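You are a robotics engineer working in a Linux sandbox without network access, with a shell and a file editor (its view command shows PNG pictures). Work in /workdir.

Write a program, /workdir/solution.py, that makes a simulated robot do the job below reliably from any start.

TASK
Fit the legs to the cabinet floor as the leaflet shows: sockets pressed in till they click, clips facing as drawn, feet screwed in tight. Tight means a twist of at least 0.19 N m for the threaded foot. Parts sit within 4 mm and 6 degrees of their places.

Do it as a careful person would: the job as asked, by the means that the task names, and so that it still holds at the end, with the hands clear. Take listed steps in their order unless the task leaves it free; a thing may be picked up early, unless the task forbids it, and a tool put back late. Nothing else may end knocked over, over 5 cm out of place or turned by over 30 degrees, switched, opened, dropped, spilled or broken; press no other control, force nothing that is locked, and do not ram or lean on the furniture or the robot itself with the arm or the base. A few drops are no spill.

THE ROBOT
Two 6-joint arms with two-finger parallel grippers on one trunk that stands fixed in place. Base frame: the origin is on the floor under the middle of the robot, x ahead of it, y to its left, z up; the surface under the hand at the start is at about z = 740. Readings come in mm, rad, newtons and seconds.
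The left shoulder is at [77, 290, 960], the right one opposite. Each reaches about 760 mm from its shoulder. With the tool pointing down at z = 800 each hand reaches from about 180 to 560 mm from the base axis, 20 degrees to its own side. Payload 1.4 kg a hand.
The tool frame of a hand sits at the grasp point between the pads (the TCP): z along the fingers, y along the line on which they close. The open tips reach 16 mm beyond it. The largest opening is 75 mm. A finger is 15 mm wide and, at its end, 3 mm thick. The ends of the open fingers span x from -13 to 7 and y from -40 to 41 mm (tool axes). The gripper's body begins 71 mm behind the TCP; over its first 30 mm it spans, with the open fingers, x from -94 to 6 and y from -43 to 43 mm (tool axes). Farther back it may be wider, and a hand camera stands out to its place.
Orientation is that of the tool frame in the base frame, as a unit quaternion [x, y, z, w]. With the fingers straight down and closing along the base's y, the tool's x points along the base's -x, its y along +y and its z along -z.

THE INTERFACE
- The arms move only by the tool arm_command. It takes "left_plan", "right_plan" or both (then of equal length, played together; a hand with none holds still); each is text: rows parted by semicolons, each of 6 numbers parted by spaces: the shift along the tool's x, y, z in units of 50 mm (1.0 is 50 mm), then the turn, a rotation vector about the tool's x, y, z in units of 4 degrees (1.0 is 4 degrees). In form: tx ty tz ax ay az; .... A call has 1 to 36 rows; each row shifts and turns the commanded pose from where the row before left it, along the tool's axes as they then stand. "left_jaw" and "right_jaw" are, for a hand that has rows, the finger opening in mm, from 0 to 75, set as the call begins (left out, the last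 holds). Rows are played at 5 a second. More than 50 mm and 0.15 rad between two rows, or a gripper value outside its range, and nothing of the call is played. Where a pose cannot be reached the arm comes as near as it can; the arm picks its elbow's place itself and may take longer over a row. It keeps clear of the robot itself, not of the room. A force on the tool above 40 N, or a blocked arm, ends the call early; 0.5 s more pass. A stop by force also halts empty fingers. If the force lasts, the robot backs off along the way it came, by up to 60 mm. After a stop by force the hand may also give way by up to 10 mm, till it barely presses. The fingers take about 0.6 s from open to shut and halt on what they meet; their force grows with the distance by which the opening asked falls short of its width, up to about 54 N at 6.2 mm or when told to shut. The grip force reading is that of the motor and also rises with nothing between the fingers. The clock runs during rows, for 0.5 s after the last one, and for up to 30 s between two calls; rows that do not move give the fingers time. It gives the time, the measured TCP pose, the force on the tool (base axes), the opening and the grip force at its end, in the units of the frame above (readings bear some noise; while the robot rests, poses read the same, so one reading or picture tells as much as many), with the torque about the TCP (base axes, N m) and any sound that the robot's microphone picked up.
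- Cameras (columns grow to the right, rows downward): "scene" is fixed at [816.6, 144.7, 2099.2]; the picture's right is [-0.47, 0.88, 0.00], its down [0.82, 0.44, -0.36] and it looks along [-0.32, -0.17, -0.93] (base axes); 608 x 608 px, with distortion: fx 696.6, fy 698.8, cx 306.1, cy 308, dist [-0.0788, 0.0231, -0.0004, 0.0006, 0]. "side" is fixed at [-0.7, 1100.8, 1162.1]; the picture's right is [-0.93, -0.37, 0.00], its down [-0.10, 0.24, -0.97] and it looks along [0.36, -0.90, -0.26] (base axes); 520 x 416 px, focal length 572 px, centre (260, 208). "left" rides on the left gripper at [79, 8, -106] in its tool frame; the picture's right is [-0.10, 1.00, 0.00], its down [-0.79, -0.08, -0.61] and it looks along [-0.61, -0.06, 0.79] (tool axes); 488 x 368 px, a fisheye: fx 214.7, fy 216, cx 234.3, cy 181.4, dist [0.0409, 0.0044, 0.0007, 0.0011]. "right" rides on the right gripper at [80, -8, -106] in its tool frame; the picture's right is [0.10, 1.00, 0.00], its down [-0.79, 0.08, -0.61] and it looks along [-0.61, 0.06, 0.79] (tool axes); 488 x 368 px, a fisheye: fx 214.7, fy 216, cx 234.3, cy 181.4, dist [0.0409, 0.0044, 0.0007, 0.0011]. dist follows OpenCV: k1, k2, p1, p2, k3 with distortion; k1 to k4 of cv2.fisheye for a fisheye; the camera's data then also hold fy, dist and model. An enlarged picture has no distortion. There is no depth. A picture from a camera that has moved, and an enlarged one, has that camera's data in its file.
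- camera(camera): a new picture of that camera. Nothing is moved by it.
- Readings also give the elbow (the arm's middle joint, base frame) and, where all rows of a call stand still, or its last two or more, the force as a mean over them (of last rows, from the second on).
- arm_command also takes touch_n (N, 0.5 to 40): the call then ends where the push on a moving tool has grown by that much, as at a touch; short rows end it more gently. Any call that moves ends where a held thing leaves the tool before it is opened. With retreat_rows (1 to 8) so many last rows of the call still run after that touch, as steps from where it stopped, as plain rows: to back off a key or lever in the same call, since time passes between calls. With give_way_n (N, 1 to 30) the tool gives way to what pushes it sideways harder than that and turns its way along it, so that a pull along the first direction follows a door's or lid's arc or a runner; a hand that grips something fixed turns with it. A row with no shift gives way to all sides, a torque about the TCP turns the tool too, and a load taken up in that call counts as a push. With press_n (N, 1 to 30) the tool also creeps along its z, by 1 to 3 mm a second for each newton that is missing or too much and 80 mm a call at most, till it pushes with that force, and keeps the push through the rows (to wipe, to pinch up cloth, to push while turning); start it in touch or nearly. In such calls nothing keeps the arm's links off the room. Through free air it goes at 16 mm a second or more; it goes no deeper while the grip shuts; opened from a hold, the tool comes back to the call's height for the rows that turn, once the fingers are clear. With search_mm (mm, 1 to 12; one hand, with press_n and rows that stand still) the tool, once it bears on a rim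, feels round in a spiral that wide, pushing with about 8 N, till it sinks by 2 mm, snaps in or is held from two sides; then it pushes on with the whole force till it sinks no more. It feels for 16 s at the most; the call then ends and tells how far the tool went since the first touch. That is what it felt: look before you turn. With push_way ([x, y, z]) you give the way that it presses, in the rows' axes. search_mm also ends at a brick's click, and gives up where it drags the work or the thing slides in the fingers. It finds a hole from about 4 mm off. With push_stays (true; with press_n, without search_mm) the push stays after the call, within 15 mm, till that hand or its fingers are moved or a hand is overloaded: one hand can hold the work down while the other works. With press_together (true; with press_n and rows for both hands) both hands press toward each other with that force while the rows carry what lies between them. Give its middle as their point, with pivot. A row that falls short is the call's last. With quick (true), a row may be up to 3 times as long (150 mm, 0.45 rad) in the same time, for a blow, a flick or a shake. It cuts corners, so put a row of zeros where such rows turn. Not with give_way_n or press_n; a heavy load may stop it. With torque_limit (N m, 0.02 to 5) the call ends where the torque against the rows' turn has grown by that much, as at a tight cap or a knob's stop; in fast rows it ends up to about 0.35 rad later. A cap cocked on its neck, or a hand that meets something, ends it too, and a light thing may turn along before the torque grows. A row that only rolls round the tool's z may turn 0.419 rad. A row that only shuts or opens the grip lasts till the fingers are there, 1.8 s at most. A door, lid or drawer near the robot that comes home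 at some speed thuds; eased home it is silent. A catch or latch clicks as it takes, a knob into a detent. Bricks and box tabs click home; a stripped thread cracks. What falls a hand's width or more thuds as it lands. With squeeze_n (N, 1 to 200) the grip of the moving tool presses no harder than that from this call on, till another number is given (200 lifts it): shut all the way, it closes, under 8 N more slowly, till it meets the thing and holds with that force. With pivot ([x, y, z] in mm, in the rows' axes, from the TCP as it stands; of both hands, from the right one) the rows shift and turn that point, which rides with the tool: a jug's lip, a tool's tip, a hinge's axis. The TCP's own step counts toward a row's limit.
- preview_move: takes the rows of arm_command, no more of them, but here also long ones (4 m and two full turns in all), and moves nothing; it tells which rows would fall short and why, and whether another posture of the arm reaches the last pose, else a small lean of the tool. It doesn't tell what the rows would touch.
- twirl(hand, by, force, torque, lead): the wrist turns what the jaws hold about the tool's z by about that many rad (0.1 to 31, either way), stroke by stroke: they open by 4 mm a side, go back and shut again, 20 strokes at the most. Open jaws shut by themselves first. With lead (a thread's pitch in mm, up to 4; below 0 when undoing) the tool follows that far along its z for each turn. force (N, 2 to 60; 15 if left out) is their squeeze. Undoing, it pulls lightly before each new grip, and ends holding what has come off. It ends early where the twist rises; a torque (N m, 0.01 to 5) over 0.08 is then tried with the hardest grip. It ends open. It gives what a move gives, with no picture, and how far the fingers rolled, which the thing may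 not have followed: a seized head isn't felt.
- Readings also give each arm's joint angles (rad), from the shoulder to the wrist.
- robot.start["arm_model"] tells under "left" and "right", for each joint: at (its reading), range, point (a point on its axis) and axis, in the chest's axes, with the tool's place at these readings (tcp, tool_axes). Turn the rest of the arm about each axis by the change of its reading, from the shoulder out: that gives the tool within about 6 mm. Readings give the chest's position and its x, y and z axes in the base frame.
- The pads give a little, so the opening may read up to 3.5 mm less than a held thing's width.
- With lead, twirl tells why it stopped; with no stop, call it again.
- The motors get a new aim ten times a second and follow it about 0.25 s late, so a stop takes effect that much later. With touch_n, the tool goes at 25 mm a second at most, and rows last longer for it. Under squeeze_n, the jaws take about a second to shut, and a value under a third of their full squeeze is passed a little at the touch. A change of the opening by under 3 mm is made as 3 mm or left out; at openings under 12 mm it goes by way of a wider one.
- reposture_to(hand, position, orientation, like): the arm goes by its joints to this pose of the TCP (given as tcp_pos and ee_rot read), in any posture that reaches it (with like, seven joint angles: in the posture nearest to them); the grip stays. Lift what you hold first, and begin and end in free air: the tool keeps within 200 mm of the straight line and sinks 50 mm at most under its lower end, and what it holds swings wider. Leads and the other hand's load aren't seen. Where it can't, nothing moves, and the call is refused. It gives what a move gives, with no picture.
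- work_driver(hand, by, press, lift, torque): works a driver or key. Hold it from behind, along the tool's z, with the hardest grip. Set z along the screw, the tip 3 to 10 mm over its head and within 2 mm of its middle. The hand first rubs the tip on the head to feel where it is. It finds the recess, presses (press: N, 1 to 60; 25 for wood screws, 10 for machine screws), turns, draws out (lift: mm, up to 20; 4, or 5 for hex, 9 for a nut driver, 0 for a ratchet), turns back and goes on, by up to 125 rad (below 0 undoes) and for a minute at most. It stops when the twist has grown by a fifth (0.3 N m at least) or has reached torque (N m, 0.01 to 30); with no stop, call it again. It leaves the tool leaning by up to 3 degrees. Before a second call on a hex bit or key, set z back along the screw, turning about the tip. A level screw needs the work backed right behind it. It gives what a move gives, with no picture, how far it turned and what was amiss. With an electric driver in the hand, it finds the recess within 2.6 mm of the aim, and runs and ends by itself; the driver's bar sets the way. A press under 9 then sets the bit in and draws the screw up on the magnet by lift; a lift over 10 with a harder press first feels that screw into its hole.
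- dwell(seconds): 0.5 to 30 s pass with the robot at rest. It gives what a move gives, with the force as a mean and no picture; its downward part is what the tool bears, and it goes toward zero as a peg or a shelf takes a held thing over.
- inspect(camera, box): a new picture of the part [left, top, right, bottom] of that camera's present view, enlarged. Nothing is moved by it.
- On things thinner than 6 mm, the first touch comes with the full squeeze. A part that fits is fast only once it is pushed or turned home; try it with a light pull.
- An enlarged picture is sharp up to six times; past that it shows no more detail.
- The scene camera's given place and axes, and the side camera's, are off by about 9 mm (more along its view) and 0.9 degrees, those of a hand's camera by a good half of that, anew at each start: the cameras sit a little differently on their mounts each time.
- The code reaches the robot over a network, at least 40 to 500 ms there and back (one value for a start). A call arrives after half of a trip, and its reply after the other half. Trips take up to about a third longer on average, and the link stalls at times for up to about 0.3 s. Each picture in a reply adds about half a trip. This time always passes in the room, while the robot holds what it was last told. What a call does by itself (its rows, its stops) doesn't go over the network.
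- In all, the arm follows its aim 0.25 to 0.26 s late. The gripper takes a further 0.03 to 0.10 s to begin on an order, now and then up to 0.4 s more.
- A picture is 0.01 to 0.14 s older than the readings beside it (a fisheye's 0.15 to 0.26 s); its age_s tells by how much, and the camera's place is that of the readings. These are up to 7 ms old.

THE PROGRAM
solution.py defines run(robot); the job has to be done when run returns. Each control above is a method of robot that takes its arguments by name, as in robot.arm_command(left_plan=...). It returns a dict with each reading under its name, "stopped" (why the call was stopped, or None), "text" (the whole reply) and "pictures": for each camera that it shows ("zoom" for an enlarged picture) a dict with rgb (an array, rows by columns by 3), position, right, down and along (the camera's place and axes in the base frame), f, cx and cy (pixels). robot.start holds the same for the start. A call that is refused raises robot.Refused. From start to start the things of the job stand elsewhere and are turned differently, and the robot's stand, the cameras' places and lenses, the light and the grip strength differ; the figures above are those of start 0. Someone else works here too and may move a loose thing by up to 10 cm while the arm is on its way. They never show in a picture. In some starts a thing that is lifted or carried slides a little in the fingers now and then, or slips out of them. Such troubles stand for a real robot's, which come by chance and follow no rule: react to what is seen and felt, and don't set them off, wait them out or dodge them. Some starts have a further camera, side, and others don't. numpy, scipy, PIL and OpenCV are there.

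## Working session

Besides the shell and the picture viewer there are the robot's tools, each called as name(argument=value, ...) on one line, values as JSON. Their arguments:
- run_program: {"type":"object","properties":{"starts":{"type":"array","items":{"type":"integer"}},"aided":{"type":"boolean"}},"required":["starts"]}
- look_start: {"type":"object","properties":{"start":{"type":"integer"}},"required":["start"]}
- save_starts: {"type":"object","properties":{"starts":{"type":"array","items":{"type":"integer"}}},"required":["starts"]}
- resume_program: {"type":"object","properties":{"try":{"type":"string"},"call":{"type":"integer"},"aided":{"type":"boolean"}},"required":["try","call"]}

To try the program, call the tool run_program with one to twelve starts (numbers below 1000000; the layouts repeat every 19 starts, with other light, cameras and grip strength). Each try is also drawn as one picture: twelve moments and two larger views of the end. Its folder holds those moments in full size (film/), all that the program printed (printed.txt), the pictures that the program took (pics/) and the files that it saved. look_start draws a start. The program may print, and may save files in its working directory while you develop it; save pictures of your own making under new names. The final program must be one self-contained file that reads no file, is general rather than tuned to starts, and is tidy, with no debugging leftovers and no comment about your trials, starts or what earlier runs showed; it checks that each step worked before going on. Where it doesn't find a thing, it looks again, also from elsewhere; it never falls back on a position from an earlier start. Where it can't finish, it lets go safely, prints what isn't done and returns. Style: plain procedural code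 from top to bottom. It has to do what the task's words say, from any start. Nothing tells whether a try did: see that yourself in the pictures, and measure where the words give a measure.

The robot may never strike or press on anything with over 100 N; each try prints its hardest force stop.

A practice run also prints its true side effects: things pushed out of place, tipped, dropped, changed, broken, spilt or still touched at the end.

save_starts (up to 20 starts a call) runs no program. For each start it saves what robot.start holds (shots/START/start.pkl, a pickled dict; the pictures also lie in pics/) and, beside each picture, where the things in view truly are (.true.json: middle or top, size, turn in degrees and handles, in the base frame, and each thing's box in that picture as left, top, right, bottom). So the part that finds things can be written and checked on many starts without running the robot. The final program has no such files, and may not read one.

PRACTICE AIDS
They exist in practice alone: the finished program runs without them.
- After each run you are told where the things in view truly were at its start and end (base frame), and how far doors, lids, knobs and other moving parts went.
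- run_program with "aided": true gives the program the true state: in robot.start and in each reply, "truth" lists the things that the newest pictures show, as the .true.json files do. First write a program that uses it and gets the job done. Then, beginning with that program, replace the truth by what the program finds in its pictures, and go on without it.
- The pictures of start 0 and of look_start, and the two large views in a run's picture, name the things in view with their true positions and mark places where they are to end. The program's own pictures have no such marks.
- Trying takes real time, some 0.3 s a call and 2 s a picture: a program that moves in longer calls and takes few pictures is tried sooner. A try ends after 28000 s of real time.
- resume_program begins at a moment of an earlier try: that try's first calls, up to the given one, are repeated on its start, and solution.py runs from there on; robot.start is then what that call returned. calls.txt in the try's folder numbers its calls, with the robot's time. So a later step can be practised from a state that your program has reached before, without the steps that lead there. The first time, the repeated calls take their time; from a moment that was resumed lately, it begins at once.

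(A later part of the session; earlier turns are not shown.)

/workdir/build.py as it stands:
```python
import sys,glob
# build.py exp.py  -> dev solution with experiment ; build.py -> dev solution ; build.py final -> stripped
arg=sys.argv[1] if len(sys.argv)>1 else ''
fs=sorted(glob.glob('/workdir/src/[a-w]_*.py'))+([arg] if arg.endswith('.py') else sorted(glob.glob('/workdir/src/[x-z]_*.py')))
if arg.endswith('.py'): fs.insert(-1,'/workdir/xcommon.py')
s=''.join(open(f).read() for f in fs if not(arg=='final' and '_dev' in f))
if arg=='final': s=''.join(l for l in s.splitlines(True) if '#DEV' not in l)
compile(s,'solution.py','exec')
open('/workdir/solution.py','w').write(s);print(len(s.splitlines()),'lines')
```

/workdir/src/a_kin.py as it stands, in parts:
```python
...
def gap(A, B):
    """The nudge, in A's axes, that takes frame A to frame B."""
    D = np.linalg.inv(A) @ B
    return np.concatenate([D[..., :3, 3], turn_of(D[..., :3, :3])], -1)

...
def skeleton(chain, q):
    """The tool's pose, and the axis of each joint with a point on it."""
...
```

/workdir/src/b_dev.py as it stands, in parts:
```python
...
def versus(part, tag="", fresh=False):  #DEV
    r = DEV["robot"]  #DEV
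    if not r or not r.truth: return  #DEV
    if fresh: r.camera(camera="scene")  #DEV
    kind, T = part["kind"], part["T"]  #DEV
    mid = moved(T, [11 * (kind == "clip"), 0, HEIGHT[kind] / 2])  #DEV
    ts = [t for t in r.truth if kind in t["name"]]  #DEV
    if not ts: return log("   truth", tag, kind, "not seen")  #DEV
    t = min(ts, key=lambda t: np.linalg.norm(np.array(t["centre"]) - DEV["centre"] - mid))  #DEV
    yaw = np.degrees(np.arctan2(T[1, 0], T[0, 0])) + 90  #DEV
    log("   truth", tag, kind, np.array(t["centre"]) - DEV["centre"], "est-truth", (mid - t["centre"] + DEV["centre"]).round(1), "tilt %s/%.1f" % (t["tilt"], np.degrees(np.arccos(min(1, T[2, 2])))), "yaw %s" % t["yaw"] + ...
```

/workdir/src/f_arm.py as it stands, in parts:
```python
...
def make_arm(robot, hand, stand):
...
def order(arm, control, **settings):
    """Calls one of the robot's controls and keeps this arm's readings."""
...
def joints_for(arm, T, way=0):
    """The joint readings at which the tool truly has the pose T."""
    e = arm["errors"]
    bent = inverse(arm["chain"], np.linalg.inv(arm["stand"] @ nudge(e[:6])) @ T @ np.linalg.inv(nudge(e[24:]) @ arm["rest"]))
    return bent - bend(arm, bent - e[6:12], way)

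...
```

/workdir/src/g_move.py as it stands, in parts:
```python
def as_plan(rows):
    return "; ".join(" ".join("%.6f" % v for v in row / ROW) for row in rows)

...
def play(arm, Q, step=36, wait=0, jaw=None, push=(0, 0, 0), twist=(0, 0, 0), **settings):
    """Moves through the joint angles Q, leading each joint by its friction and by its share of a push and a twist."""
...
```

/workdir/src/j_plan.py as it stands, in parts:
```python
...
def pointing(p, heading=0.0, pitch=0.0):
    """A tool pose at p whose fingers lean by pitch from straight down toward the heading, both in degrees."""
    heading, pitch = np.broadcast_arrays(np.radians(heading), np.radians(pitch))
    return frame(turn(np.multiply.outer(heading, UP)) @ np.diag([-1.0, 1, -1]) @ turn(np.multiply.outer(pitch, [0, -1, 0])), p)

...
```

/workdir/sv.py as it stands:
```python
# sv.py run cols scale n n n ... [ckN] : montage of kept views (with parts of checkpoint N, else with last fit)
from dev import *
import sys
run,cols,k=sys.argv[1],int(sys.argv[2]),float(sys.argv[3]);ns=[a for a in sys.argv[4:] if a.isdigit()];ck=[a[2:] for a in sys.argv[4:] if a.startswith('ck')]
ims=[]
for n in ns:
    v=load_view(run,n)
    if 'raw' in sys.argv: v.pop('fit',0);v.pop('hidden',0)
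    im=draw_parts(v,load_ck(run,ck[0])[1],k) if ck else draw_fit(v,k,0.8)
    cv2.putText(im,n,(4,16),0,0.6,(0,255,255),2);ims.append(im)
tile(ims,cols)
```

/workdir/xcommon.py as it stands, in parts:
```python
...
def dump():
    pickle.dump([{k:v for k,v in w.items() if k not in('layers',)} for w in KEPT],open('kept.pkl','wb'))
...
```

```bash
cd /workdir; for s in 14 6 13; do echo == $s; grep "touch\|push\|search\|DONE\|SETBACK\|enter\|seat \|HEARD\|STOP" runs/026_start$s/log.txt | cut -d' ' -f1,4- | sed 's/  */ /g; s/est-truth/e-t/' | cut -c1-125 | head -$([ $s = 14 ] && echo 42 || echo 60); done
```

```text
== 14
#14 seat (4.8 -1.9 5.7 | -0.1 0.1 0.1) 231 263
#31 seat (-9.8 1.0 10.1 | -0.2 0.0 0.2) 237 265
#63 touch 8.9 l [ 85.8 159.8 802.2] F [0.53, -0.08, 1.93] Q [-0.03, 0.08, -0.01] w 40.8 
#64 truth touch socket [ 85. 159. 790.] e-t [ 1.1 -0.8 -1.6] tilt 1/0.3 yaw 10.0 [769.0, 811.0]
#65 push 16 l [ 84.1 160.2 794.3] F [0.87, -1.84, 16.96] Q [-0.05, 0.01, 0.07] w 40.8 
#66 push 28 l [ 83.3 160. 791.5] F [-0.2, 0.66, 20.74] Q [0.0, 0.0, 0.04] w 40.8 
#67 push 40 l [ 80.3 162.4 781. ] F [-0.46, 0.11, 28.96] Q [-0.09, 0.16, 0.03] w 40.8 ['heard: snap']
#68 STOP stopped in row 4 (left hand): the arm was blocked; the commanded pose is now the measured one []
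#68 push 47 l [ 83.8 159.7 789. ] F [-0.67, 1.03, 36.79] Q [-0.04, -0.14, -0.03] w 40.8 : the arm was blocked; the commanded 
#73 truth DONE socket [ 85. 160. 780.] e-t [ 0. 0. -0.5] tilt 1/0.0 yaw 10.0 [759.0, 801.0]
#97 touch 8.7 r [ 84.1 -160.6 801.9] F [0.81, 0.4, 3.69] Q [-0.06, 0.05, -0.04] w 40.6 
#98 truth touch socket [ 85. -160. 789.] e-t [ 0.8 -0.4 -0.8] tilt 1/0.2 yaw -55.0 [768.0, 809.0]
#99 push 16 r [ 84. -160.7 792.7] F [0.37, -0.86, 17.26] Q [0.15, -0.19, 0.1] w 40.6 ['heard: snap']
#100 push 28 r [ 84.8 -160.6 791.9] F [-0.78, -0.28, 20.68] Q [0.17, -0.18, 0.17] w 40.6 
#101 push 40 r [ 83.4 -160.6 788.5] F [-3.17, -1.76, 30.6] Q [0.29, -0.31, 0.12] w 40.6 
#102 push 46 r [ 81. -160.6 786.5] F [-1.24, -0.96, 35.97] Q [0.31, -0.22, 0.14] w 40.6 
#106 truth DONE socket [ 85. -160. 779.] e-t [0. 0. 0.5] tilt 0/0.0 yaw -55.0 [759.0, 800.0]
#126 touch 9.1 l [-85.1 159.9 804. ] F [0.3, -0.37, 3.87] Q [0.03, 0.0, -0.05] w 40.6 
#127 truth touch socket [-85. 160. 788.] e-t [ 0.4 -0.5 0.6] tilt 1/0.2 yaw -102.0 [767.0, 810.0]
#128 push 16 l [-85.1 160.1 797.9] F [0.65, 0.1, 17.88] Q [0.02, -0.05, -0.08] w 40.6 
#129 push 28 l [-85.5 160.9 793.1] F [-0.75, 0.08, 28.0] Q [-0.01, -0.11, 0.04] w 40.6 ['heard: snap']
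#130 push 36 l [-84.7 160.5 792.6] F [-1.37, 1.31, 27.62] Q [-0.07, -0.09, 0.1] w 40.6 
#131 push 45 l [-87.3 163.2 788.2] F [-0.49, 0.37, 32.71] Q [-0.08, 0.03, -0.07] w 40.6 
#132 push 48 l [-87.4 163.5 787.8] F [-1.59, 1.22, 36.37] Q [-0.11, -0.07, -0.07] w 40.6 
#136 truth DONE socket [-85. 160. 779.] e-t [0. 0. 0.5] tilt 0/0.0 yaw -102.0 [759.0, 800.0]
#152 touch 8.1 r [ -86. -160.3 801.4] F [-0.2, 1.46, 6.04] Q [-0.03, 0.03, -0.01] w 40.6 
#153 truth touch socket [ -85. -160. 788.] e-t [-0.1 -0.2 -0.4] tilt 0/0.5 yaw 5.0 [767.0, 808.0]
#154 push 16 r [ -85.7 -161.4 797. ] F [-0.18, 0.18, 19.76] Q [0.02, -0.13, 0.06] w 40.6 
#155 push 28 r [ -86. -160.5 793.1] F [2.22, -0.28, 19.86] Q [0.12, 0.11, 0.07] w 40.6 ['heard: snap']
#156 push 40 r [ -85.6 -160.5 792.8] F [-0.47, 0.11, 25.71] Q [-0.01, 0.09, 0.1] w 40.6 
#157 push 50 r [ -87.7 -161.3 790.3] F [-1.32, -0.97, 33.95] Q [0.4, -0.17, 0.04] w 40.6 
#158 push 52 r [ -89.3 -161.2 789.8] F [-1.99, -1.38, 36.9] Q [0.43, -0.22, 0.05] w 40.6 
#162 truth DONE socket [ -85. -160. 779.] e-t [0. 0. 0.5] tilt 0/0.0 yaw 4.0 [759.0, 800.0]
#182 enter 4.4 l [ 85.8 159. 870.1] F [0.81, -0.76, 1.73] Q [0.08, 0.02, 0.05] w 30.9 
#183 seat 3.9 l [ 86.3 158.4 855.6] F [0.61, 0.34, 1.66] Q [-0.01, 0.08, -0.06] w 30.9 
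#184 seat -1.7 l [ 86.3 158.8 850. ] F [-2.64, 1.87, 5.69] Q [-0.15, -0.02, -0.02] w 30.9 
#188 truth DONE tube [ 85. 160. 827.] e-t [ 0. 0. -0.5] tilt 0/0.0 yaw -139.0 [774.0, 879.0]
#208 enter 1.1 r [ 86.9 -158.9 867.6] F [0.66, 0.0, 2.05] Q [-0.04, 0.03, -0.04] w 30.7 
#209 seat -0.4 r [ 86.9 -159. 852.1] F [0.65, 0.09, 3.62] Q [-0.02, -0.04, 0.03] w 30.7 
#213 truth DONE tube [ 85. -160. 826.] e-t [0. 0. 0.5] tilt 0/0.0 yaw -64.0 [774.0, 879.0]
#231 enter 0.9 l [-87.8 163.4 866.6] F [-0.48, -0.41, 1.94] Q [0.06, -0.01, 0.04] w 30.9 
#232 seat 0.6 l [-88.5 163.7 852.3] F [1.0, 0.21, 4.77] Q [-0.01, -0.1, 0.0] w 30.9 
== 6
#14 seat (-7.4 -3.6 3.0 | 0.0 -0.0 0.1) 236 267
#31 seat (-3.3 1.4 -5.3 | 0.2 0.0 -0.2) 233 269
#62 touch 9.2 l [ 84.7 158.6 802.2] F [0.49, -0.27, 2.48] Q [0.11, 0.06, 0.05] w 40.6 
#63 truth touch socket [ 86. 160. 789.] e-t [-1. 0. -0.3] tilt 2/0.2 yaw 17.0 [768.0, 811.0]
#64 push 16 l [ 83.6 160.1 793.5] F [-0.08, 1.0, 17.86] Q [0.13, -0.05, -0.05] w 40.6 
#65 push 28 l [ 81.7 161.7 787.1] F [-1.22, -0.74, 21.56] Q [0.01, 0.0, -0.05] w 40.6 ['heard: snap']
#66 STOP stopped in row 4 (left hand): the arm was blocked; the commanded pose is now the measured one []
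#66 push 40 l [ 83. 158.3 789.4] F [2.3, -0.9, 6.4] Q [0.33, -0.02, 0.1] w 40.6 : the arm was blocked; the commanded pose is 
#71 truth DONE socket [ 86. 160. 779.] e-t [-1. 0. 0.5] tilt 0/0.0 yaw 17.0 [759.0, 800.0]
#97 touch 8.9 r [ 76.9 -162. 804.8] F [-1.52, -0.46, 5.47] Q [-0.01, 0.09, 0.05] w 39.9 
#98 truth touch socket [ 78. -162. 790.] e-t [ 0.9 0.8 -1.7] tilt 1/0.9 yaw -51.0 [770.0, 811.0]
#99 push 16 r [ 76.4 -161.1 801.9] F [0.59, -0.11, 22.13] Q [-0.18, 0.24, -0.02] w 39.9 
#100 push 28 r [ 72.5 -162. 794.4] F [-0.25, 0.97, 31.64] Q [-0.06, 0.22, -0.05] w 39.9 
#101 push 32 r [ 73.7 -161.2 797.8] F [2.76, 0.11, 30.01] Q [0.04, 0.32, -0.05] w 39.9 
#102 STOP stopped in row 3 (right hand): the arm was blocked; the commanded pose is now the measured one []
#102 push 37 r [ 76.2 -163.6 803.1] F [1.6, 0.3, 6.5] Q [-0.07, 0.08, 0.01] w 39.9 ): the arm was blocked; the commanded pose
#105 search r [ 76.9 -159.2 804.1] F [-2.45, 0.52, 9.28] Q [0.06, 0.21, -0.05] w 39.9 ['the right tool went since the first t
#117 touch 8.6 r [ 83.8 -162.1 804.4] F [-1.38, 0.78, 1.54] Q [0.07, 0.09, 0.05] w 39.9 
#118 truth touch socket [ 85. -160. 789.] e-t [-0.1 -0.3 -0.9] tilt 1/0.2 yaw -16.0 [768.0, 811.0]
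#119 push 16 r [ 83. -160.7 796.2] F [1.86, 0.57, 17.68] Q [0.07, 0.02, -0.13] w 39.9 
#120 push 28 r [ 83. -160.9 793. ] F [0.34, 1.24, 21.28] Q [-0.08, 0.01, -0.09] w 39.9 
#121 push 40 r [ 78.6 -160.9 781.8] F [-3.24, -1.02, 29.73] Q [0.15, -0.77, -0.01] w 39.9 ['heard: snap']
#122 STOP stopped in row 3 (right hand): the arm was blocked; the commanded pose is now the measured one []
#122 push 45 r [ 83.3 -161.4 791.9] F [-0.5, 0.4, 6.9] Q [0.04, -0.45, 0.01] w 39.9 ): the arm was blocked; the commanded pos
#127 truth DONE socket [ 85. -160. 780.] e-t [ 0. 0. -0.5] tilt 1/0.0 yaw -16.0 [759.0, 801.0]
#149 touch 9.6 l [-81.2 163.7 803.1] F [0.13, -1.1, 5.29] Q [0.1, 0.0, -0.05] w 39.6 
#150 truth touch socket [-83. 165. 790.] e-t [ 0.9 -0.9 -0.9] tilt 1/0.1 yaw -110.0 [770.0, 811.0]
#151 push 16 l [-82.7 162.6 801.1] F [0.39, 0.97, 21.95] Q [0.26, 0.16, -0.07] w 39.6 
#152 push 28 l [-85.7 164.7 795.7] F [1.92, -1.11, 31.15] Q [0.42, 0.06, -0.07] w 39.6 
#153 push 33 l [-84.4 164. 798.9] F [3.04, -1.76, 31.32] Q [0.46, 0.16, 0.04] w 39.6 
#154 STOP stopped in row 5 (left hand): the arm was blocked; the commanded pose is now the measured one []
#154 push 38 l [-81.8 163.1 802.1] F [-2.78, 1.93, 37.33] Q [0.12, -0.04, -0.04] w 39.6 : the arm was blocked; the commanded 
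#157 search l [-81.9 163.2 802.3] F [0.27, 0.24, 9.43] Q [0.08, -0.12, 0.09] w 39.6 ['the left tool went since the first touc
#173 touch 7.9 l [-83.3 158.6 801.6] F [-0.37, 1.41, 2.71] Q [-0.02, 0.12, -0.05] w 39.6 
#174 truth touch socket [-84. 160. 789.] e-t [-0. -1.1 -1.6] tilt 0/0.4 yaw -110.0 [768.0, 810.0]
#175 push 16 l [-83. 158.9 790.7] F [-0.37, -0.34, 16.58] Q [-0.01, -0.14, 0.12] w 39.6 ['heard: snap']
#176 push 28 l [-83. 158.6 790.4] F [-0.74, 1.43, 20.08] Q [-0.15, -0.17, 0.1] w 39.6 
#177 push 40 l [-85.2 160.7 786.3] F [-1.36, 0.47, 29.95] Q [-0.18, -0.28, 0.07] w 39.6 
#178 push 46 l [-86.2 161.4 784. ] F [-0.46, 1.13, 35.74] Q [-0.26, -0.07, 0.14] w 39.6 
#182 truth DONE socket [-84. 160. 780.] e-t [-1. 0. -0.5] tilt 0/0.0 yaw -110.0 [759.0, 800.0]
#202 touch 9.5 r [ -84.6 -161.1 803.8] F [-0.08, 1.9, 7.01] Q [-0.05, 0.19, -0.03] w 40.6 
#203 truth touch socket [ -87. -162. 790.] e-t [ 0.3 0.4 -1. ] tilt 0/0.5 yaw 7.0 [770.0, 811.0]
#204 push 16 r [ -84.6 -160.6 801.7] F [0.44, -0.34, 22.54] Q [-0.08, 0.38, 0.11] w 40.6 
#205 push 28 r [ -82.2 -159.4 791.1] F [1.33, 1.37, 27.45] Q [-0.05, 0.1, 0.12] w 40.6 
#206 push 36 r [ -82.1 -158.8 790.3] F [1.76, 0.24, 26.97] Q [0.06, 0.1, -0.05] w 40.6 
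#207 push 45 r [ -84. -159.2 787. ] F [2.6, -0.2, 32.27] Q [0.0, 0.12, -0.06] w 40.6 
#208 push 48 r [ -84.1 -159.3 786.7] F [2.17, 0.15, 36.55] Q [0.07, -0.05, -0.08] w 40.6 
#210 search r [ -79. -159.1 791.8] F [-2.49, -0.54, 9.81] Q [-0.1, -0.07, 0.14] w 40.6 ['the right tool went since the first 
#212 push 16 r [ -80.7 -158.9 791.8] F [4.29, 1.81, 8.72] Q [-0.11, 0.13, 0.22] w 40.6 
#213 push 28 r [ -80.9 -158.5 790.1] F [2.54, -0.68, 17.05] Q [0.13, -0.05, 0.17] w 40.6 
#214 push 40 r [ -82.4 -159.1 788.7] F [-0.48, 1.43, 25.3] Q [0.09, -0.22, 0.23] w 40.6 
#215 push 50 r [ -87.7 -159.8 782.4] F [0.22, -2.16, 31.16] Q [0.51, -0.04, 0.14] w 40.6 ['heard: snap']
#216 push 55 r [ -87.6 -160.5 782. ] F [1.29, 1.74, 36.56] Q [-0.17, 0.0, 0.26] w 40.6 
#220 truth DONE socket [ -85. -160. 780.] e-t [ 0. 0. -0.5] tilt 0/0.0 yaw 4.0 [759.0, 800.0]
#238 enter 1.9 l [ 86.9 159.1 866.6] F [1.08, -0.77, 1.84] Q [0.06, 0.04, 0.06] w 30.7 
#239 seat 1.0 l [ 87. 158.5 851.8] F [0.8, 0.15, 2.37] Q [-0.02, 0.08, 0.01] w 30.7 
#243 truth DONE tube [ 85. 160. 826.] e-t [0. 0. 0.5] tilt 0/0.0 yaw -42.0 [774.0, 879.0]
#264 enter 0.8 r [ 87.3 -159.7 868.4] F [0.97, -0.25, 1.88] Q [0.02, 0.07, -0.04] w 30.7 
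#265 seat -0.6 r [ 87.4 -159.5 853. ] F [0.2, -0.01, 2.15] Q [0.04, 0.09, 0.06] w 30.7 
#269 truth DONE tube [ 85. -160. 827.] e-t [ 0. 0. -0.5] tilt 0/0.0 yaw -82.0 [774.0, 879.0]
== 13
#14 seat (-4.5 0.1 5.5 | 0.0 0.1 0.0) 248 265
#31 seat (-1.0 0.0 1.7 | -0.2 0.0 0.2) 228 265
#64 touch 9.3 l [ 83.9 160.9 803.5] F [-4.87, 2.62, 2.32] Q [0.03, 0.11, 0.04] w 40.3 
#65 truth touch socket [ 85. 160. 789.] e-t [ 0.2 0.3 -0.2] tilt 0/0.1 yaw 175.0 [768.0, 810.0]
#66 push 16 l [ 81.2 161.1 793.6] F [0.57, -0.64, 18.05] Q [-0.04, 0.07, 0.1] w 40.3 
#67 STOP stopped in row 6 (left hand): the arm was blocked; the commanded pose is now the measured one ['heard: snap']
#67 push 28 l [ 83.1 161.8 794.2] F [-1.74, 0.75, 21.35] Q [0.08, -0.16, 0.08] w 40.3 : the arm was blocked; the commanded po
#72 truth DONE socket [ 85. 160. 781.] e-t [ 0. 0. -1.5] tilt 0/0.0 yaw 175.0 [760.0, 801.0]
#99 touch 8.8 r [ 81. -160.3 802.5] F [1.37, -0.76, 5.06] Q [0.06, 0.21, 0.0] w 40.0 
#100 truth touch socket [ 82. -162. 791.] e-t [-0.9 1.9 -2.7] tilt 1/0.6 yaw 31.0 [770.0, 812.0]
#101 push 16 r [ 79.1 -160.1 796.2] F [2.82, 1.15, 20.23] Q [0.17, 0.48, -0.09] w 40.0 
#102 push 28 r [ 75.3 -159.5 786.5] F [0.77, -0.2, 28.05] Q [-0.01, 0.5, -0.1] w 40.0 
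#103 STOP stopped in row 6 (right hand): the arm was blocked; the commanded pose is now the measured one []
#103 push 36 r [ 79.8 -162.1 801.1] F [6.86, 1.32, 30.5] Q [0.02, 0.1, 0.01] w 40.0 ): the arm was blocked; the commanded pos
#106 search r [ 81.9 -161.6 800.7] F [-1.87, 0.38, 9.24] Q [0.1, 0.41, -0.03] w 40.0 ['the right tool went since the first to
#120 touch 11.3 r [ 87.3 -160.6 805.1] F [2.26, 0.18, 1.6] Q [0.05, 0.09, -0.03] w 40.0 
#121 truth touch socket [ 89. -161. 792.] e-t [-1.5 0.7 -1.2] tilt 1/0.5 yaw 31.0 [771.0, 813.0]
#122 push 16 r [ 84.9 -159.8 797.1] F [0.63, -0.18, 17.34] Q [0.05, -0.07, -0.03] w 40.0 
#123 push 28 r [ 81.1 -160.4 791. ] F [2.87, 1.31, 23.69] Q [-0.05, -0.2, 0.01] w 40.0 
#124 STOP stopped in row 4 (right hand): the arm was blocked; the commanded pose is now the measured one []
#124 push 40 r [ 82.2 -158.4 795.7] F [-1.66, -1.16, 27.72] Q [0.04, -0.09, 0.03] w 40.0 ): the arm was blocked; the commande
#127 search r [ 87.5 -161.7 800.6] F [-1.58, 0.39, 9.23] Q [0.1, -0.03, -0.03] w 40.0 ['the right tool went since the first t
#129 push 16 r [ 84.5 -160.4 797. ] F [-5.06, -0.33, 14.99] Q [0.0, -0.19, -0.05] w 40.0 
#130 push 28 r [ 82.3 -158.9 790.9] F [-2.61, -1.05, 25.19] Q [0.1, -0.32, -0.07] w 40.0 
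#131 STOP stopped in row 4 (right hand): the arm was blocked; the commanded pose is now the measured one []
#131 push 38 r [ 85.9 -161.7 800.7] F [1.21, -0.01, 28.54] Q [0.06, -0.08, 0.01] w 40.0 ): the arm was blocked; the commanded
#146 touch 10.1 r [ 85.4 -160.4 803.8] F [0.12, 0.5, 1.99] Q [0.05, 0.04, 0.0] w 40.0 
#147 truth touch socket [ 87. -160. 791.] e-t [-1.3 -0.1 -1.4] tilt 1/0.3 yaw 32.0 [770.0, 812.0]
#148 push 16 r [ 82.4 -159.1 791.6] F [2.91, 0.24, 16.9] Q [0.0, 0.17, -0.12] w 40.0 
#149 push 28 r [ 79.9 -159.5 787. ] F [-1.9, 0.35, 20.45] Q [-0.11, 0.03, -0.04] w 40.0 
#150 push 40 r [ 76.5 -158.9 773. ] F [7.51, 0.44, 28.45] Q [-0.08, 0.24, -0.13] w 40.0 ['heard: snap']
#151 STOP stopped in row 3 (right hand): the arm was blocked; the commanded pose is now the measured one []
#151 push 48 r [ 77.8 -161.3 782. ] F [-5.3, -1.0, 3.9] Q [-0.17, 0.32, -0.13] w 40.0 ): the arm was blocked; the commanded p
#156 truth DONE socket [ 85. -160. 780.] e-t [ 0. 0. -0.5] tilt 0/0.0 yaw 32.0 [759.0, 800.0]
#179 touch 10.5 l [-89.7 162.7 804.1] F [1.85, -1.86, 8.54] Q [0.03, 0.2, 0.09] w 40.3 
#180 truth touch socket [-89. 162. 790.] e-t [-0.5 0.4 0. ] tilt 0/0.8 yaw -16.0 [770.0, 811.0]
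#181 push 16 l [-90.9 162.4 801.6] F [-0.26, -1.0, 23.26] Q [0.09, 0.18, 0.07] w 40.3 
#182 push 28 l [-95. 164.4 794.6] F [-0.48, -0.18, 31.67] Q [0.04, 0.26, 0.09] w 40.3 
#183 STOP stopped in row 4 (left hand): the arm was blocked; the commanded pose is now the measured one []
#183 push 32 l [-91. 161.8 803.9] F [-0.08, -0.43, 35.51] Q [0.09, -0.02, -0.01] w 40.3 : the arm was blocked; the commanded 
#186 search l [-91.2 161.8 803.7] F [-1.96, 0.68, 9.49] Q [0.0, 0.14, 0.05] w 40.3 ['the left tool went since the first touch
#199 touch 9.4 l [-85. 160.4 802.9] F [0.91, -0.08, 3.16] Q [0.04, 0.09, -0.05] w 40.3 
#200 truth touch socket [-84. 160. 789.] e-t [-0.6 -0.1 -0.1] tilt 0/0.2 yaw -17.0 [768.0, 810.0]
#201 push 16 l [-86.4 159.8 795.5] F [0.81, 0.19, 18.63] Q [0.0, 0.12, -0.06] w 40.3 
#202 push 28 l [-88.4 161.5 790. ] F [1.52, -2.26, 23.13] Q [0.03, 0.07, 0.02] w 40.3 ['heard: snap']
#203 push 40 l [-91.1 161.9 783. ] F [-0.83, 0.99, 29.57] Q [-0.14, 0.15, 0.1] w 40.3 
#204 STOP stopped in row 4 (left hand): the arm was blocked; the commanded pose is now the measured one []
#204 push 46 l [-85.5 160.6 792.3] F [-0.24, -1.16, 35.1] Q [-0.06, -0.18, 0.07] w 40.3 : the arm was blocked; the commanded 
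#209 truth DONE socket [-84. 160. 780.] e-t [-1. 0. -0.5] tilt 0/0.0 yaw -17.0 [759.0, 800.0]
#235 touch 9.3 r [ -86.4 -160.7 806.1] F [1.39, 1.38, 8.61] Q [-0.11, 0.27, -0.08] w 40.7 
#236 truth touch socket [ -89. -161. 790.] e-t [-0.5 -0.6 -1.2] tilt 1/0.6 yaw -54.0 [769.0, 811.0]
#237 push 16 r [ -80.3 -158.9 798. ] F [-0.44, 0.05, 19.07] Q [0.06, 0.3, 0.0] w 40.3 
#238 push 28 r [ -82.7 -158.8 794.7] F [5.92, 0.16, 23.82] Q [0.12, 0.67, 0.09] w 40.3 
#239 push 40 r [ -85.5 -159.8 789.7] F [3.41, 1.06, 29.51] Q [0.09, 0.39, 0.07] w 40.0 
#240 push 46 r [ -86.1 -159.3 788.6] F [3.51, -0.51, 35.67] Q [0.17, 0.29, 0.0] w 40.0 
#242 search r [ -80.6 -158.3 799.2] F [-0.88, -0.51, 9.87] Q [0.09, 0.25, 0.0] w 40.0 ['the right tool went since the first t
#244 push 16 r [ -79.7 -157.9 798.8] F [-3.39, -1.03, 14.46] Q [0.07, -0.17, -0.11] w 40.0 
#245 push 28 r [ -82.3 -158.9 795.4] F [2.21, 0.96, 20.78] Q [-0.05, -0.14, -0.11] w 40.0 
#246 push 40 r [ -85.3 -157.6 790.2] F [3.86, -0.82, 28.9] Q [0.12, 0.29, -0.04] w 40.0 
#247 push 46 r [ -85.8 -158.3 789. ] F [2.33, 0.36, 32.76] Q [0.06, 0.22, -0.06] w 40.0 
```

```bash
cd /workdir && f() { awk -v a=$2 -v b=$3 '{n=substr($1,2)+0} n>=a&&n<=b' runs/026_start$1/log.txt | cut -d' ' -f1,4- | sed 's/  */ /g; s/est-truth/e-t/' | cut -c1-135; }; f 6 72 98; f 6 138 150; f 13 168 180; f 13 222 236; grep -c settle runs/026_start*/log.txt; grep -B3 -A1 SETBACK runs/026_start13/log.txt | cut -c1-170
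```

```text
#74 look 314/319 (-0.7 0.4 -0.2 | 0.1 -0.0 0.2) (-0.6 0.3 -0.2 | 0.1 -0.0 0.1)
#74 refit (-0.1 0.1 -0.7 | -0.0 -0.0 0.0) 0.73
#74 truth refit socket [-120. -272. 772.] e-t [-0.1 0.3 -0.2] tilt 0/0.0 yaw -90.0 [752.0, 793.0]
#76 look 217/228 (-0.1 0.1 -0.3 | -0.6 -0.1 -0.1) (-0.1 0.4 -0.1 | -0.3 -0.1 -0.1)
#76 refit (0.1 -0.4 -0.1 | -0.0 -0.0 0.0) 0.75
#76 truth refit socket [-120. -272. 772.] e-t [ 0. -0.1 -0.3] tilt 0/0.0 yaw -90.0 [752.0, 793.0]
#77 settle 7.1 [ 5. -10. -21. -11. 4. 10.]
#78 settle 6.0 [ 1. -6. -15. -3. -0. 4.]
#79 settle 3.9 [ 1. -3. -11. -4. -1. 1.]
#80 settle 2.2 [ 2. 1. -7. -1. 2. 5.]
#81 down -0.6 r [-121.9 -272.2 785.6] F [0.29, 0.22, 2.38] Q [0.08, 0.02, 0.03] w 58.1 
#83 shut r [-121.8 -272.1 785.6] F [0.25, 0.12, 4.93] Q [0.07, 0.06, 0.05] w 39.9 
#86 look 236/237 (1.2 -0.2 0.0 | 0.4 0.1 -0.2) (1.0 -0.2 0.1 | 0.4 0.1 -0.2)
#86 held (-0.6 -0.1 2.6 | 0.0 -2.3 -0.0) 117 117 1 sd (0.4 0.2 0.3 | 0.6 1.4 0.7)
#86 truth held socket [ 19. -96. 813.] e-t [ 0.6 0.8 -1.1] tilt 3/2.4 yaw -50.0 [791.0, 835.0]
#88 settle 4.1 [ 7. 17. -26. -13. -3. -4.]
#89 settle 3.4 [ 3. 14. -29. -14. -2. -3.]
#90 settle 4.5 [ 2. 4. -23. -10. -1. 1.]
#91 settle 6.0 [ 3. 2. -23. -4. 3. 2.]
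#92 look 94/95 (-0.4 -0.5 -0.1 | 0.0 -0.2 -0.0) (-0.4 -0.4 -0.3 | -0.0 -0.1 0.0)
#92 truth hover socket [ 80. -161. 793.] e-t [ 0.2 0.8 -1.4] tilt 1/0.9 yaw -51.0 [772.0, 814.0]
#93 settle 6.4 [-10. 1. -21. -8. -1. 0.]
#94 settle 6.3 [ -5. 3. -33. -17. -3. -4.]
#95 settle 7.2 [ -1. 3. -35. -14. 1. 1.]
#96 settle 6.7 [ -1. 2. -33. -14. 1. -1.]
#97 touch 8.9 r [ 76.9 -162. 804.8] F [-1.52, -0.46, 5.47] Q [-0.01, 0.09, 0.05] w 39.9 
#98 truth touch socket [ 78. -162. 790.] e-t [ 0.9 0.8 -1.7] tilt 1/0.9 yaw -51.0 [770.0, 811.0]
#139 shut l [-33.3 274.3 785.8] F [-1.44, 0.19, 3.01] Q [0.08, -0.06, -0.01] w 39.6 
#142 look 267/333 (0.9 0.3 1.3 | -0.4 -0.5 -0.0) (0.2 0.4 0.6 | -0.2 -0.1 -0.1)
#142 held (-0.3 -0.0 0.3 | 0.1 -0.6 0.0) 120 120 1 sd (0.5 0.2 0.3 | 0.6 1.6 0.7)
#142 truth held socket [-83. 113. 847.] e-t [ 0.2 -0.4 -0.8] tilt 1/1.7 yaw -111.0 [826.0, 868.0]
#144 settle 3.4 [ 4. 7. -5. -9. -5. -8.]
#145 settle 1.9 [ 2. -1. -1. 0. -4. -6.]
#146 settle 0.5 [ 1. 4. -6. -7. 3. -4.]
#147 look 202/315 (-0.1 1.9 0.8 | -0.3 0.0 -0.2) (-0.2 1.3 0.1 | -0.1 0.1 -0.1)
#147 truth hover socket [-85. 163. 796.] e-t [ 0. -1.6 -1. ] tilt 0/0.1 yaw -111.0 [775.0, 817.0]
#148 settle 0.5 [-1. -3. 4. 2. -1. 3.]
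#149 touch 9.6 l [-81.2 163.7 803.1] F [0.13, -1.1, 5.29] Q [0.1, 0.0, -0.05] w 39.6 
#150 truth touch socket [-83. 165. 790.] e-t [ 0.9 -0.9 -0.9] tilt 1/0.1 yaw -110.0 [770.0, 811.0]
#168 look 313/316 (0.3 -0.5 0.4 | -0.3 -0.0 0.1) (0.2 -0.4 0.2 | -0.2 0.0 0.1)
#168 held (-1.2 -0.1 1.1 | 0.1 0.4 -0.0) 119 119 1 sd (0.3 0.2 0.3 | 0.6 1.3 0.7)
#168 truth held socket [-91. 116. 837.] e-t [-0.9 0.1 0.5] tilt 0/0.5 yaw -16.0 [817.0, 858.0]
#170 settle 1.6 [ 3. 8. -16. -17. 3. -9.]
#171 settle 5.5 [ 5. -1. -17. -4. -5. 2.]
#172 settle 2.7 [ -1. 8. -20. -12. 5. 0.]
#173 settle 7.1 [ 0. 4. -28. -10. -1. -2.]
#174 look 299/304 (-0.1 0.6 -0.2 | -0.1 0.0 -0.0) (-0.1 0.5 -0.2 | 0.0 0.0 -0.0)
#174 truth hover socket [-90. 164. 791.] e-t [-0.5 0.8 -0. ] tilt 0/0.9 yaw -16.0 [770.0, 812.0]
#175 settle 8.5 [ 0. -0. -22. 1. -4. 0.]
#176 settle 7.7 [ -4. 0. -22. -3. 2. -4.]
#177 settle 9.2 [ -0. -1. -23. 2. -2. 1.]
#178 settle 5.4 [ -3. -3. -16. -6. -2. -5.]
#179 touch 10.5 l [-89.7 162.7 804.1] F [1.85, -1.86, 8.54] Q [0.03, 0.2, 0.09] w 40.3 
#180 truth touch socket [-89. 162. 790.] e-t [-0.5 0.4 0. ] tilt 0/0.8 yaw -16.0 [770.0, 811.0]
#224 look 297/312 (0.6 -0.3 0.9 | 0.1 0.1 -0.1) (0.5 -0.3 0.6 | 0.1 0.1 -0.1)
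#224 held (-0.1 0.1 1.0 | -0.1 -0.0 0.0) 126 126 1 sd (0.4 0.2 0.3 | 0.5 1.5 0.7)
#224 truth held socket [ -92. -100. 838.] e-t [-0.2 0. -0.8] tilt 1/1.2 yaw -53.0 [816.0, 859.0]
#226 settle 1.3 [ -3. 10. -11. -8. -2. -10.]
#227 settle 3.8 [ 4. 6. -13. -3. -2. -6.]
#228 settle 5.9 [ -1. -2. -14. -1. 1. -3.]
#229 settle 3.7 [ 2. 3. -14. -6. -2. -2.]
#230 look 210/222 (-0.7 -1.8 0.3 | 0.1 0.1 0.2) (-0.6 -1.2 -0.0 | 0.1 0.0 0.1)
#230 truth hover socket [ -87. -163. 795.] e-t [-0.4 1.1 -1.3] tilt 1/0.3 yaw -54.0 [774.0, 815.0]
#231 settle 4.4 [-3. -4. -9. -0. -5. -2.]
#232 settle 4.4 [ 5. -1. -10. -1. -0. 8.]
#233 settle 1.6 [ 1. 6. -11. -7. -0. 5.]
#234 settle 3.9 [ -5. 1. -11. -2. -9. -8.]
#235 touch 9.3 r [ -86.4 -160.7 806.1] F [1.39, 1.38, 8.61] Q [-0.11, 0.27, -0.08] w 40.7 
#236 truth touch socket [ -89. -161. 790.] e-t [-0.5 -0.6 -1.2] tilt 1/0.6 yaw -54.0 [769.0, 811.0]
runs/026_start13/log.txt:128
runs/026_start14/log.txt:43
runs/026_start6/log.txt:63
#413 t914 c24    truth refit tube [ 109. -262.  804.] est-truth [-5.6 -0.2  0.6] tilt 0/0.0 yaw -90.0 [752.0, 857.0]
#415 t916 c24   look 86/87 (0.3 -1.9 -1.7 | -0.4 -0.5 0.1) (-0.7 -0.8 -0.3 | -0.0 -0.2 0.1)
#415 t916 c25   refit (-0.3 0.6 0.1 | 0.0 0.0 -0.0) 0.19
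#415 t916 c25 SETBACK a tube isn't seen where it was
#425 t935 c25   look 381/421 (2.4 -2.5 0.1 | 0.2 -0.2 0.2) (0.9 -1.4 -0.3 | 0.2 -0.0 0.1)
--
#447 t991 c34    truth refit tube [ 109. -262.  804.] est-truth [-5.4  1.7  0.5] tilt 0/0.0 yaw -90.0 [752.0, 857.0]
#449 t994 c34   look 86/86 (0.5 -2.0 -1.2 | -0.3 -0.4 0.0) (-0.4 -1.1 -0.0 | 0.0 -0.1 0.0)
#449 t994 c34   refit (3.3 -2.7 0.2 | 0.0 -0.0 0.0) 0.16
#449 t994 c34 SETBACK a tube isn't seen where it was
#459 t1013 c34   look 371/411 (2.8 -2.5 0.4 | 0.0 -0.3 0.4) (1.2 -1.3 0.0 | 0.1 -0.0 0.3)
--
#481 t1074 c47    truth refit tube [ 109. -262.  804.] est-truth [-5.6 -1.6  0.5] tilt 0/0.0 yaw -90.0 [752.0, 857.0]
#483 t1076 c47   look 95/95 (0.5 -2.6 -0.9 | -0.0 -0.4 0.1) (-0.3 -1.8 -0.1 | 0.2 -0.1 0.0)
#483 t1076 c47   refit (0.3 1.3 0.1 | 0.0 0.0 0.0) 0.19
#483 t1076 c47 SETBACK a tube isn't seen where it was
#493 t1095 c47   look 388/426 (3.0 -2.7 0.5 | 0.1 -0.1 0.4) (1.4 -1.5 0.1 | 0.1 0.0 0.3)
```

```bash
cd /workdir && cat > x10.py <<'E'
def run(robot):
    rng=np.random.default_rng(1);out=[]
    arms=[make_arm(robot,h,np.eye(4)) for h in('left','right')]
    def both(Q,n,wait=0):
        st={}
        for a,q in zip(arms,Q):
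            aims=np.vstack([np.linspace(a['aim'],q,n+1),np.repeat([q],wait,0)]);P=skeleton(a['chain'],aims)[0]
            st[a['hand']+'_plan']=as_plan(gap(P[:-1],P[1:]));a['aim']=q
        r=robot.arm_command(**st)
        for a in arms: order(dict(a,robot=type('x',(),{'f':staticmethod(lambda:r)})),'f')
        qs=[]
        for a in arms:
            b=dict(a,robot=type('x',(),{'f':staticmethod(lambda:r)}));order(b,'f');a['q']=b['q'];qs.append(b['q'])
        out.append((r['clock'],n,wait,np.array(Q),np.array(qs),r['stopped']))
    try:
      for p,pitch in(([260,300,930],0),([480,300,930],15),([580,300,940],35)):
        Q0=[]
        for a in arms:
            q=joints_for(a,pointing([p[0],p[1]*a['side'],p[2]],0,pitch));play(a,[q]);Q0.append(q)
        cur=np.zeros(6)
        for k in range(30):
            if k%3==0: s=rng.choice([-1,1],6);cur=np.clip(cur,-0.02,0.02)+s*0.045;n=4
            elif k%3==1: cur=cur+s*0.016;n=4
            else: cur=cur+s*0.005;n=2
            both([q+cur for q in Q0],n)
            both([q+cur for q in Q0],2)
            if k%5==0: both([q+cur for q in Q0],6)
    finally: pickle.dump((out,[a['chain'] for a in arms]),open('fr.pkl','wb'))
E
python3 build.py x10.py
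```

```text
1482 lines
```

run_program(starts=[6,13,14])

```text
start 6: the program ran to its end; ended at 298 s after 206 calls; force stops 0; side effects: none; picture: runs/027_start6/film.png
truly, at the start (base frame, mm): leg tube middle [517.0, 329.0, 804.0], turned -80.0 degrees; leg tube middle [478.0, -367.0, 804.0], turned -90.0 degrees; leg tube middle [463.0, 300.0, 804.0], turned -9.0 degrees; leg tube middle [544.0, -367.0, 804.0], turned -90.0 degrees; kickboard clip middle [302.0, 256.0, 759.0], turned -96.0 degrees; kickboard clip middle [302.0, -465.0, 759.0], turned -92.0 degrees; kickboard clip middle [399.0, 262.0, 759.0], turned -13.0 degrees; kickboard clip middle [385.0, -466.0, 759.0], turned -84.0 degrees; leg socket middle [315.0, 167.0, 772.0], turned -90.0 degrees; threaded foot middle [472.0, 240.0, 774.0], turned -90.0 degrees; leg socket middle [315.0, -377.0, 772.0], turned -90.0 degrees; threaded foot middle [472.0, -450.0, 774.0], turned -90.0 degrees; leg socket middle [400.0, 167.0, 772.0], turned -90.0 degrees; threaded foot middle [555.0, 240.0, 774.0], turned -90.0 degrees; leg socket middle [400.0, -377.0, 772.0], turned -90.0 degrees; threaded foot middle [555.0, -450.0, 774.0], turned -90.0 degrees
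truly, at the end (base frame, mm): leg tube middle [517.0, 329.0, 804.0], turned -80.0 degrees; leg tube middle [478.0, -367.0, 804.0], turned -90.0 degrees; leg tube middle [463.0, 300.0, 804.0], turned -9.0 degrees; leg tube middle [544.0, -367.0, 804.0], turned -90.0 degrees; kickboard clip middle [302.0, 256.0, 759.0], turned -96.0 degrees; kickboard clip middle [302.0, -465.0, 759.0], turned -92.0 degrees; kickboard clip middle [399.0, 262.0, 759.0], turned -13.0 degrees; kickboard clip middle [385.0, -466.0, 759.0], turned -84.0 degrees; leg socket middle [315.0, 167.0, 772.0], turned -90.0 degrees; threaded foot middle [472.0, 240.0, 774.0], turned -90.0 degrees; leg socket middle [315.0, -377.0, 772.0], turned -90.0 degrees; threaded foot middle [472.0, -450.0, 774.0], turned -90.0 degrees; leg socket middle [400.0, 167.0, 772.0], turned -90.0 degrees; threaded foot middle [555.0, 240.0, 774.0], turned -90.0 degrees; leg socket middle [400.0, -377.0, 772.0], turned -90.0 degrees; threaded foot middle [555.0, -450.0, 774.0], turned -90.0 degrees

start 13: the program ran to its end; ended at 299 s after 206 calls; force stops 0; side effects: none; picture: runs/027_start13/film.png
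truly, at the start (base frame, mm): leg tube middle [528.0, 157.0, 804.0], turned -90.0 degrees; leg tube middle [537.0, -416.0, 804.0], turned -24.0 degrees; leg tube middle [594.0, 157.0, 804.0], turned -90.0 degrees; leg tube middle [594.0, -367.0, 804.0], turned -90.0 degrees; kickboard clip middle [355.0, 272.0, 759.0], turned 99.0 degrees; kickboard clip middle [352.0, -465.0, 759.0], turned -92.0 degrees; kickboard clip middle [426.0, 310.0, 759.0], turned -141.0 degrees; kickboard clip middle [435.0, -466.0, 759.0], turned -84.0 degrees; leg socket middle [354.0, 180.0, 772.0], turned -1.0 degrees; threaded foot middle [590.0, 312.0, 774.0], turned 173.0 degrees; leg socket middle [365.0, -377.0, 772.0], turned -90.0 degrees; threaded foot middle [524.0, -483.0, 774.0], turned 1.0 degrees; leg socket middle [454.0, 185.0, 772.0], turned -171.0 degrees; threaded foot middle [605.0, 240.0, 774.0], turned -90.0 degrees; leg socket middle [450.0, -377.0, 772.0], turned -90.0 degrees; threaded foot middle [605.0, -450.0, 774.0], turned -90.0 degrees
truly, at the end (base frame, mm): leg tube middle [528.0, 157.0, 804.0], turned -90.0 degrees; leg tube middle [537.0, -416.0, 804.0], turned -24.0 degrees; leg tube middle [594.0, 157.0, 804.0], turned -90.0 degrees; leg tube middle [594.0, -367.0, 804.0], turned -90.0 degrees; kickboard clip middle [355.0, 272.0, 759.0], turned 99.0 degrees; kickboard clip middle [352.0, -465.0, 759.0], turned -92.0 degrees; kickboard clip middle [426.0, 310.0, 759.0], turned -141.0 degrees; kickboard clip middle [435.0, -466.0, 759.0], turned -84.0 degrees; leg socket middle [354.0, 180.0, 772.0], turned -1.0 degrees; threaded foot middle [590.0, 312.0, 774.0], turned 173.0 degrees; leg socket middle [365.0, -377.0, 772.0], turned -90.0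 degrees; threaded foot middle [524.0, -483.0, 774.0], turned 1.0 degrees; leg socket middle [454.0, 185.0, 772.0], turned -171.0 degrees; threaded foot middle [605.0, 240.0, 774.0], turned -90.0 degrees; leg socket middle [450.0, -377.0, 772.0], turned -90.0 degrees; threaded foot middle [605.0, -450.0, 774.0], turned -90.0 degrees

start 14: the program ran to its end; ended at 285 s after 206 calls; force stops 0; side effects: none; picture: runs/027_start14/film.png
truly, at the start (base frame, mm): leg tube middle [392.0, 312.0, 804.0], turned -91.0 degrees; leg tube middle [378.0, -367.0, 804.0], turned -90.0 degrees; leg tube middle [444.0, 157.0, 804.0], turned -90.0 degrees; leg tube middle [444.0, -367.0, 804.0], turned -90.0 degrees; kickboard clip middle [202.0, 256.0, 759.0], turned -96.0 degrees; kickboard clip middle [207.0, -463.0, 759.0], turned -30.0 degrees; kickboard clip middle [250.0, 320.0, 759.0], turned 175.0 degrees; kickboard clip middle [285.0, -466.0, 759.0], turned -84.0 degrees; leg socket middle [215.0, 167.0, 772.0], turned -90.0 degrees; threaded foot middle [374.0, 206.0, 774.0], turned -91.0 degrees; leg socket middle [215.0, -377.0, 772.0], turned -90.0 degrees; threaded foot middle [372.0, -450.0, 774.0], turned -90.0 degrees; leg socket middle [278.0, 244.0, 772.0], turned 80.0 degrees; threaded foot middle [455.0, 240.0, 774.0], turned -90.0 degrees; leg socket middle [300.0, -377.0, 772.0], turned -90.0 degrees; threaded foot middle [455.0, -450.0, 774.0], turned -90.0 degrees
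truly, at the end (base frame, mm): leg tube middle [392.0, 312.0, 804.0], turned -91.0 degrees; leg tube middle [378.0, -367.0, 804.0], turned -90.0 degrees; leg tube middle [444.0, 157.0, 804.0], turned -90.0 degrees; leg tube middle [444.0, -367.0, 804.0], turned -90.0 degrees; kickboard clip middle [202.0, 256.0, 759.0], turned -96.0 degrees; kickboard clip middle [207.0, -463.0, 759.0], turned -30.0 degrees; kickboard clip middle [250.0, 320.0, 759.0], turned 175.0 degrees; kickboard clip middle [285.0, -466.0, 759.0], turned -84.0 degrees; leg socket middle [215.0, 167.0, 772.0], turned -90.0 degrees; threaded foot middle [374.0, 206.0, 774.0], turned -91.0 degrees; leg socket middle [215.0, -377.0, 772.0], turned -90.0 degrees; threaded foot middle [372.0, -450.0, 774.0], turned -90.0 degrees; leg socket middle [278.0, 244.0, 772.0], turned 80.0 degrees; threaded foot middle [455.0, 240.0, 774.0], turned -90.0 degrees; leg socket middle [300.0, -377.0, 772.0], turned -90.0 degrees; threaded foot middle [455.0, -450.0, 774.0], turned -90.0 degrees
```

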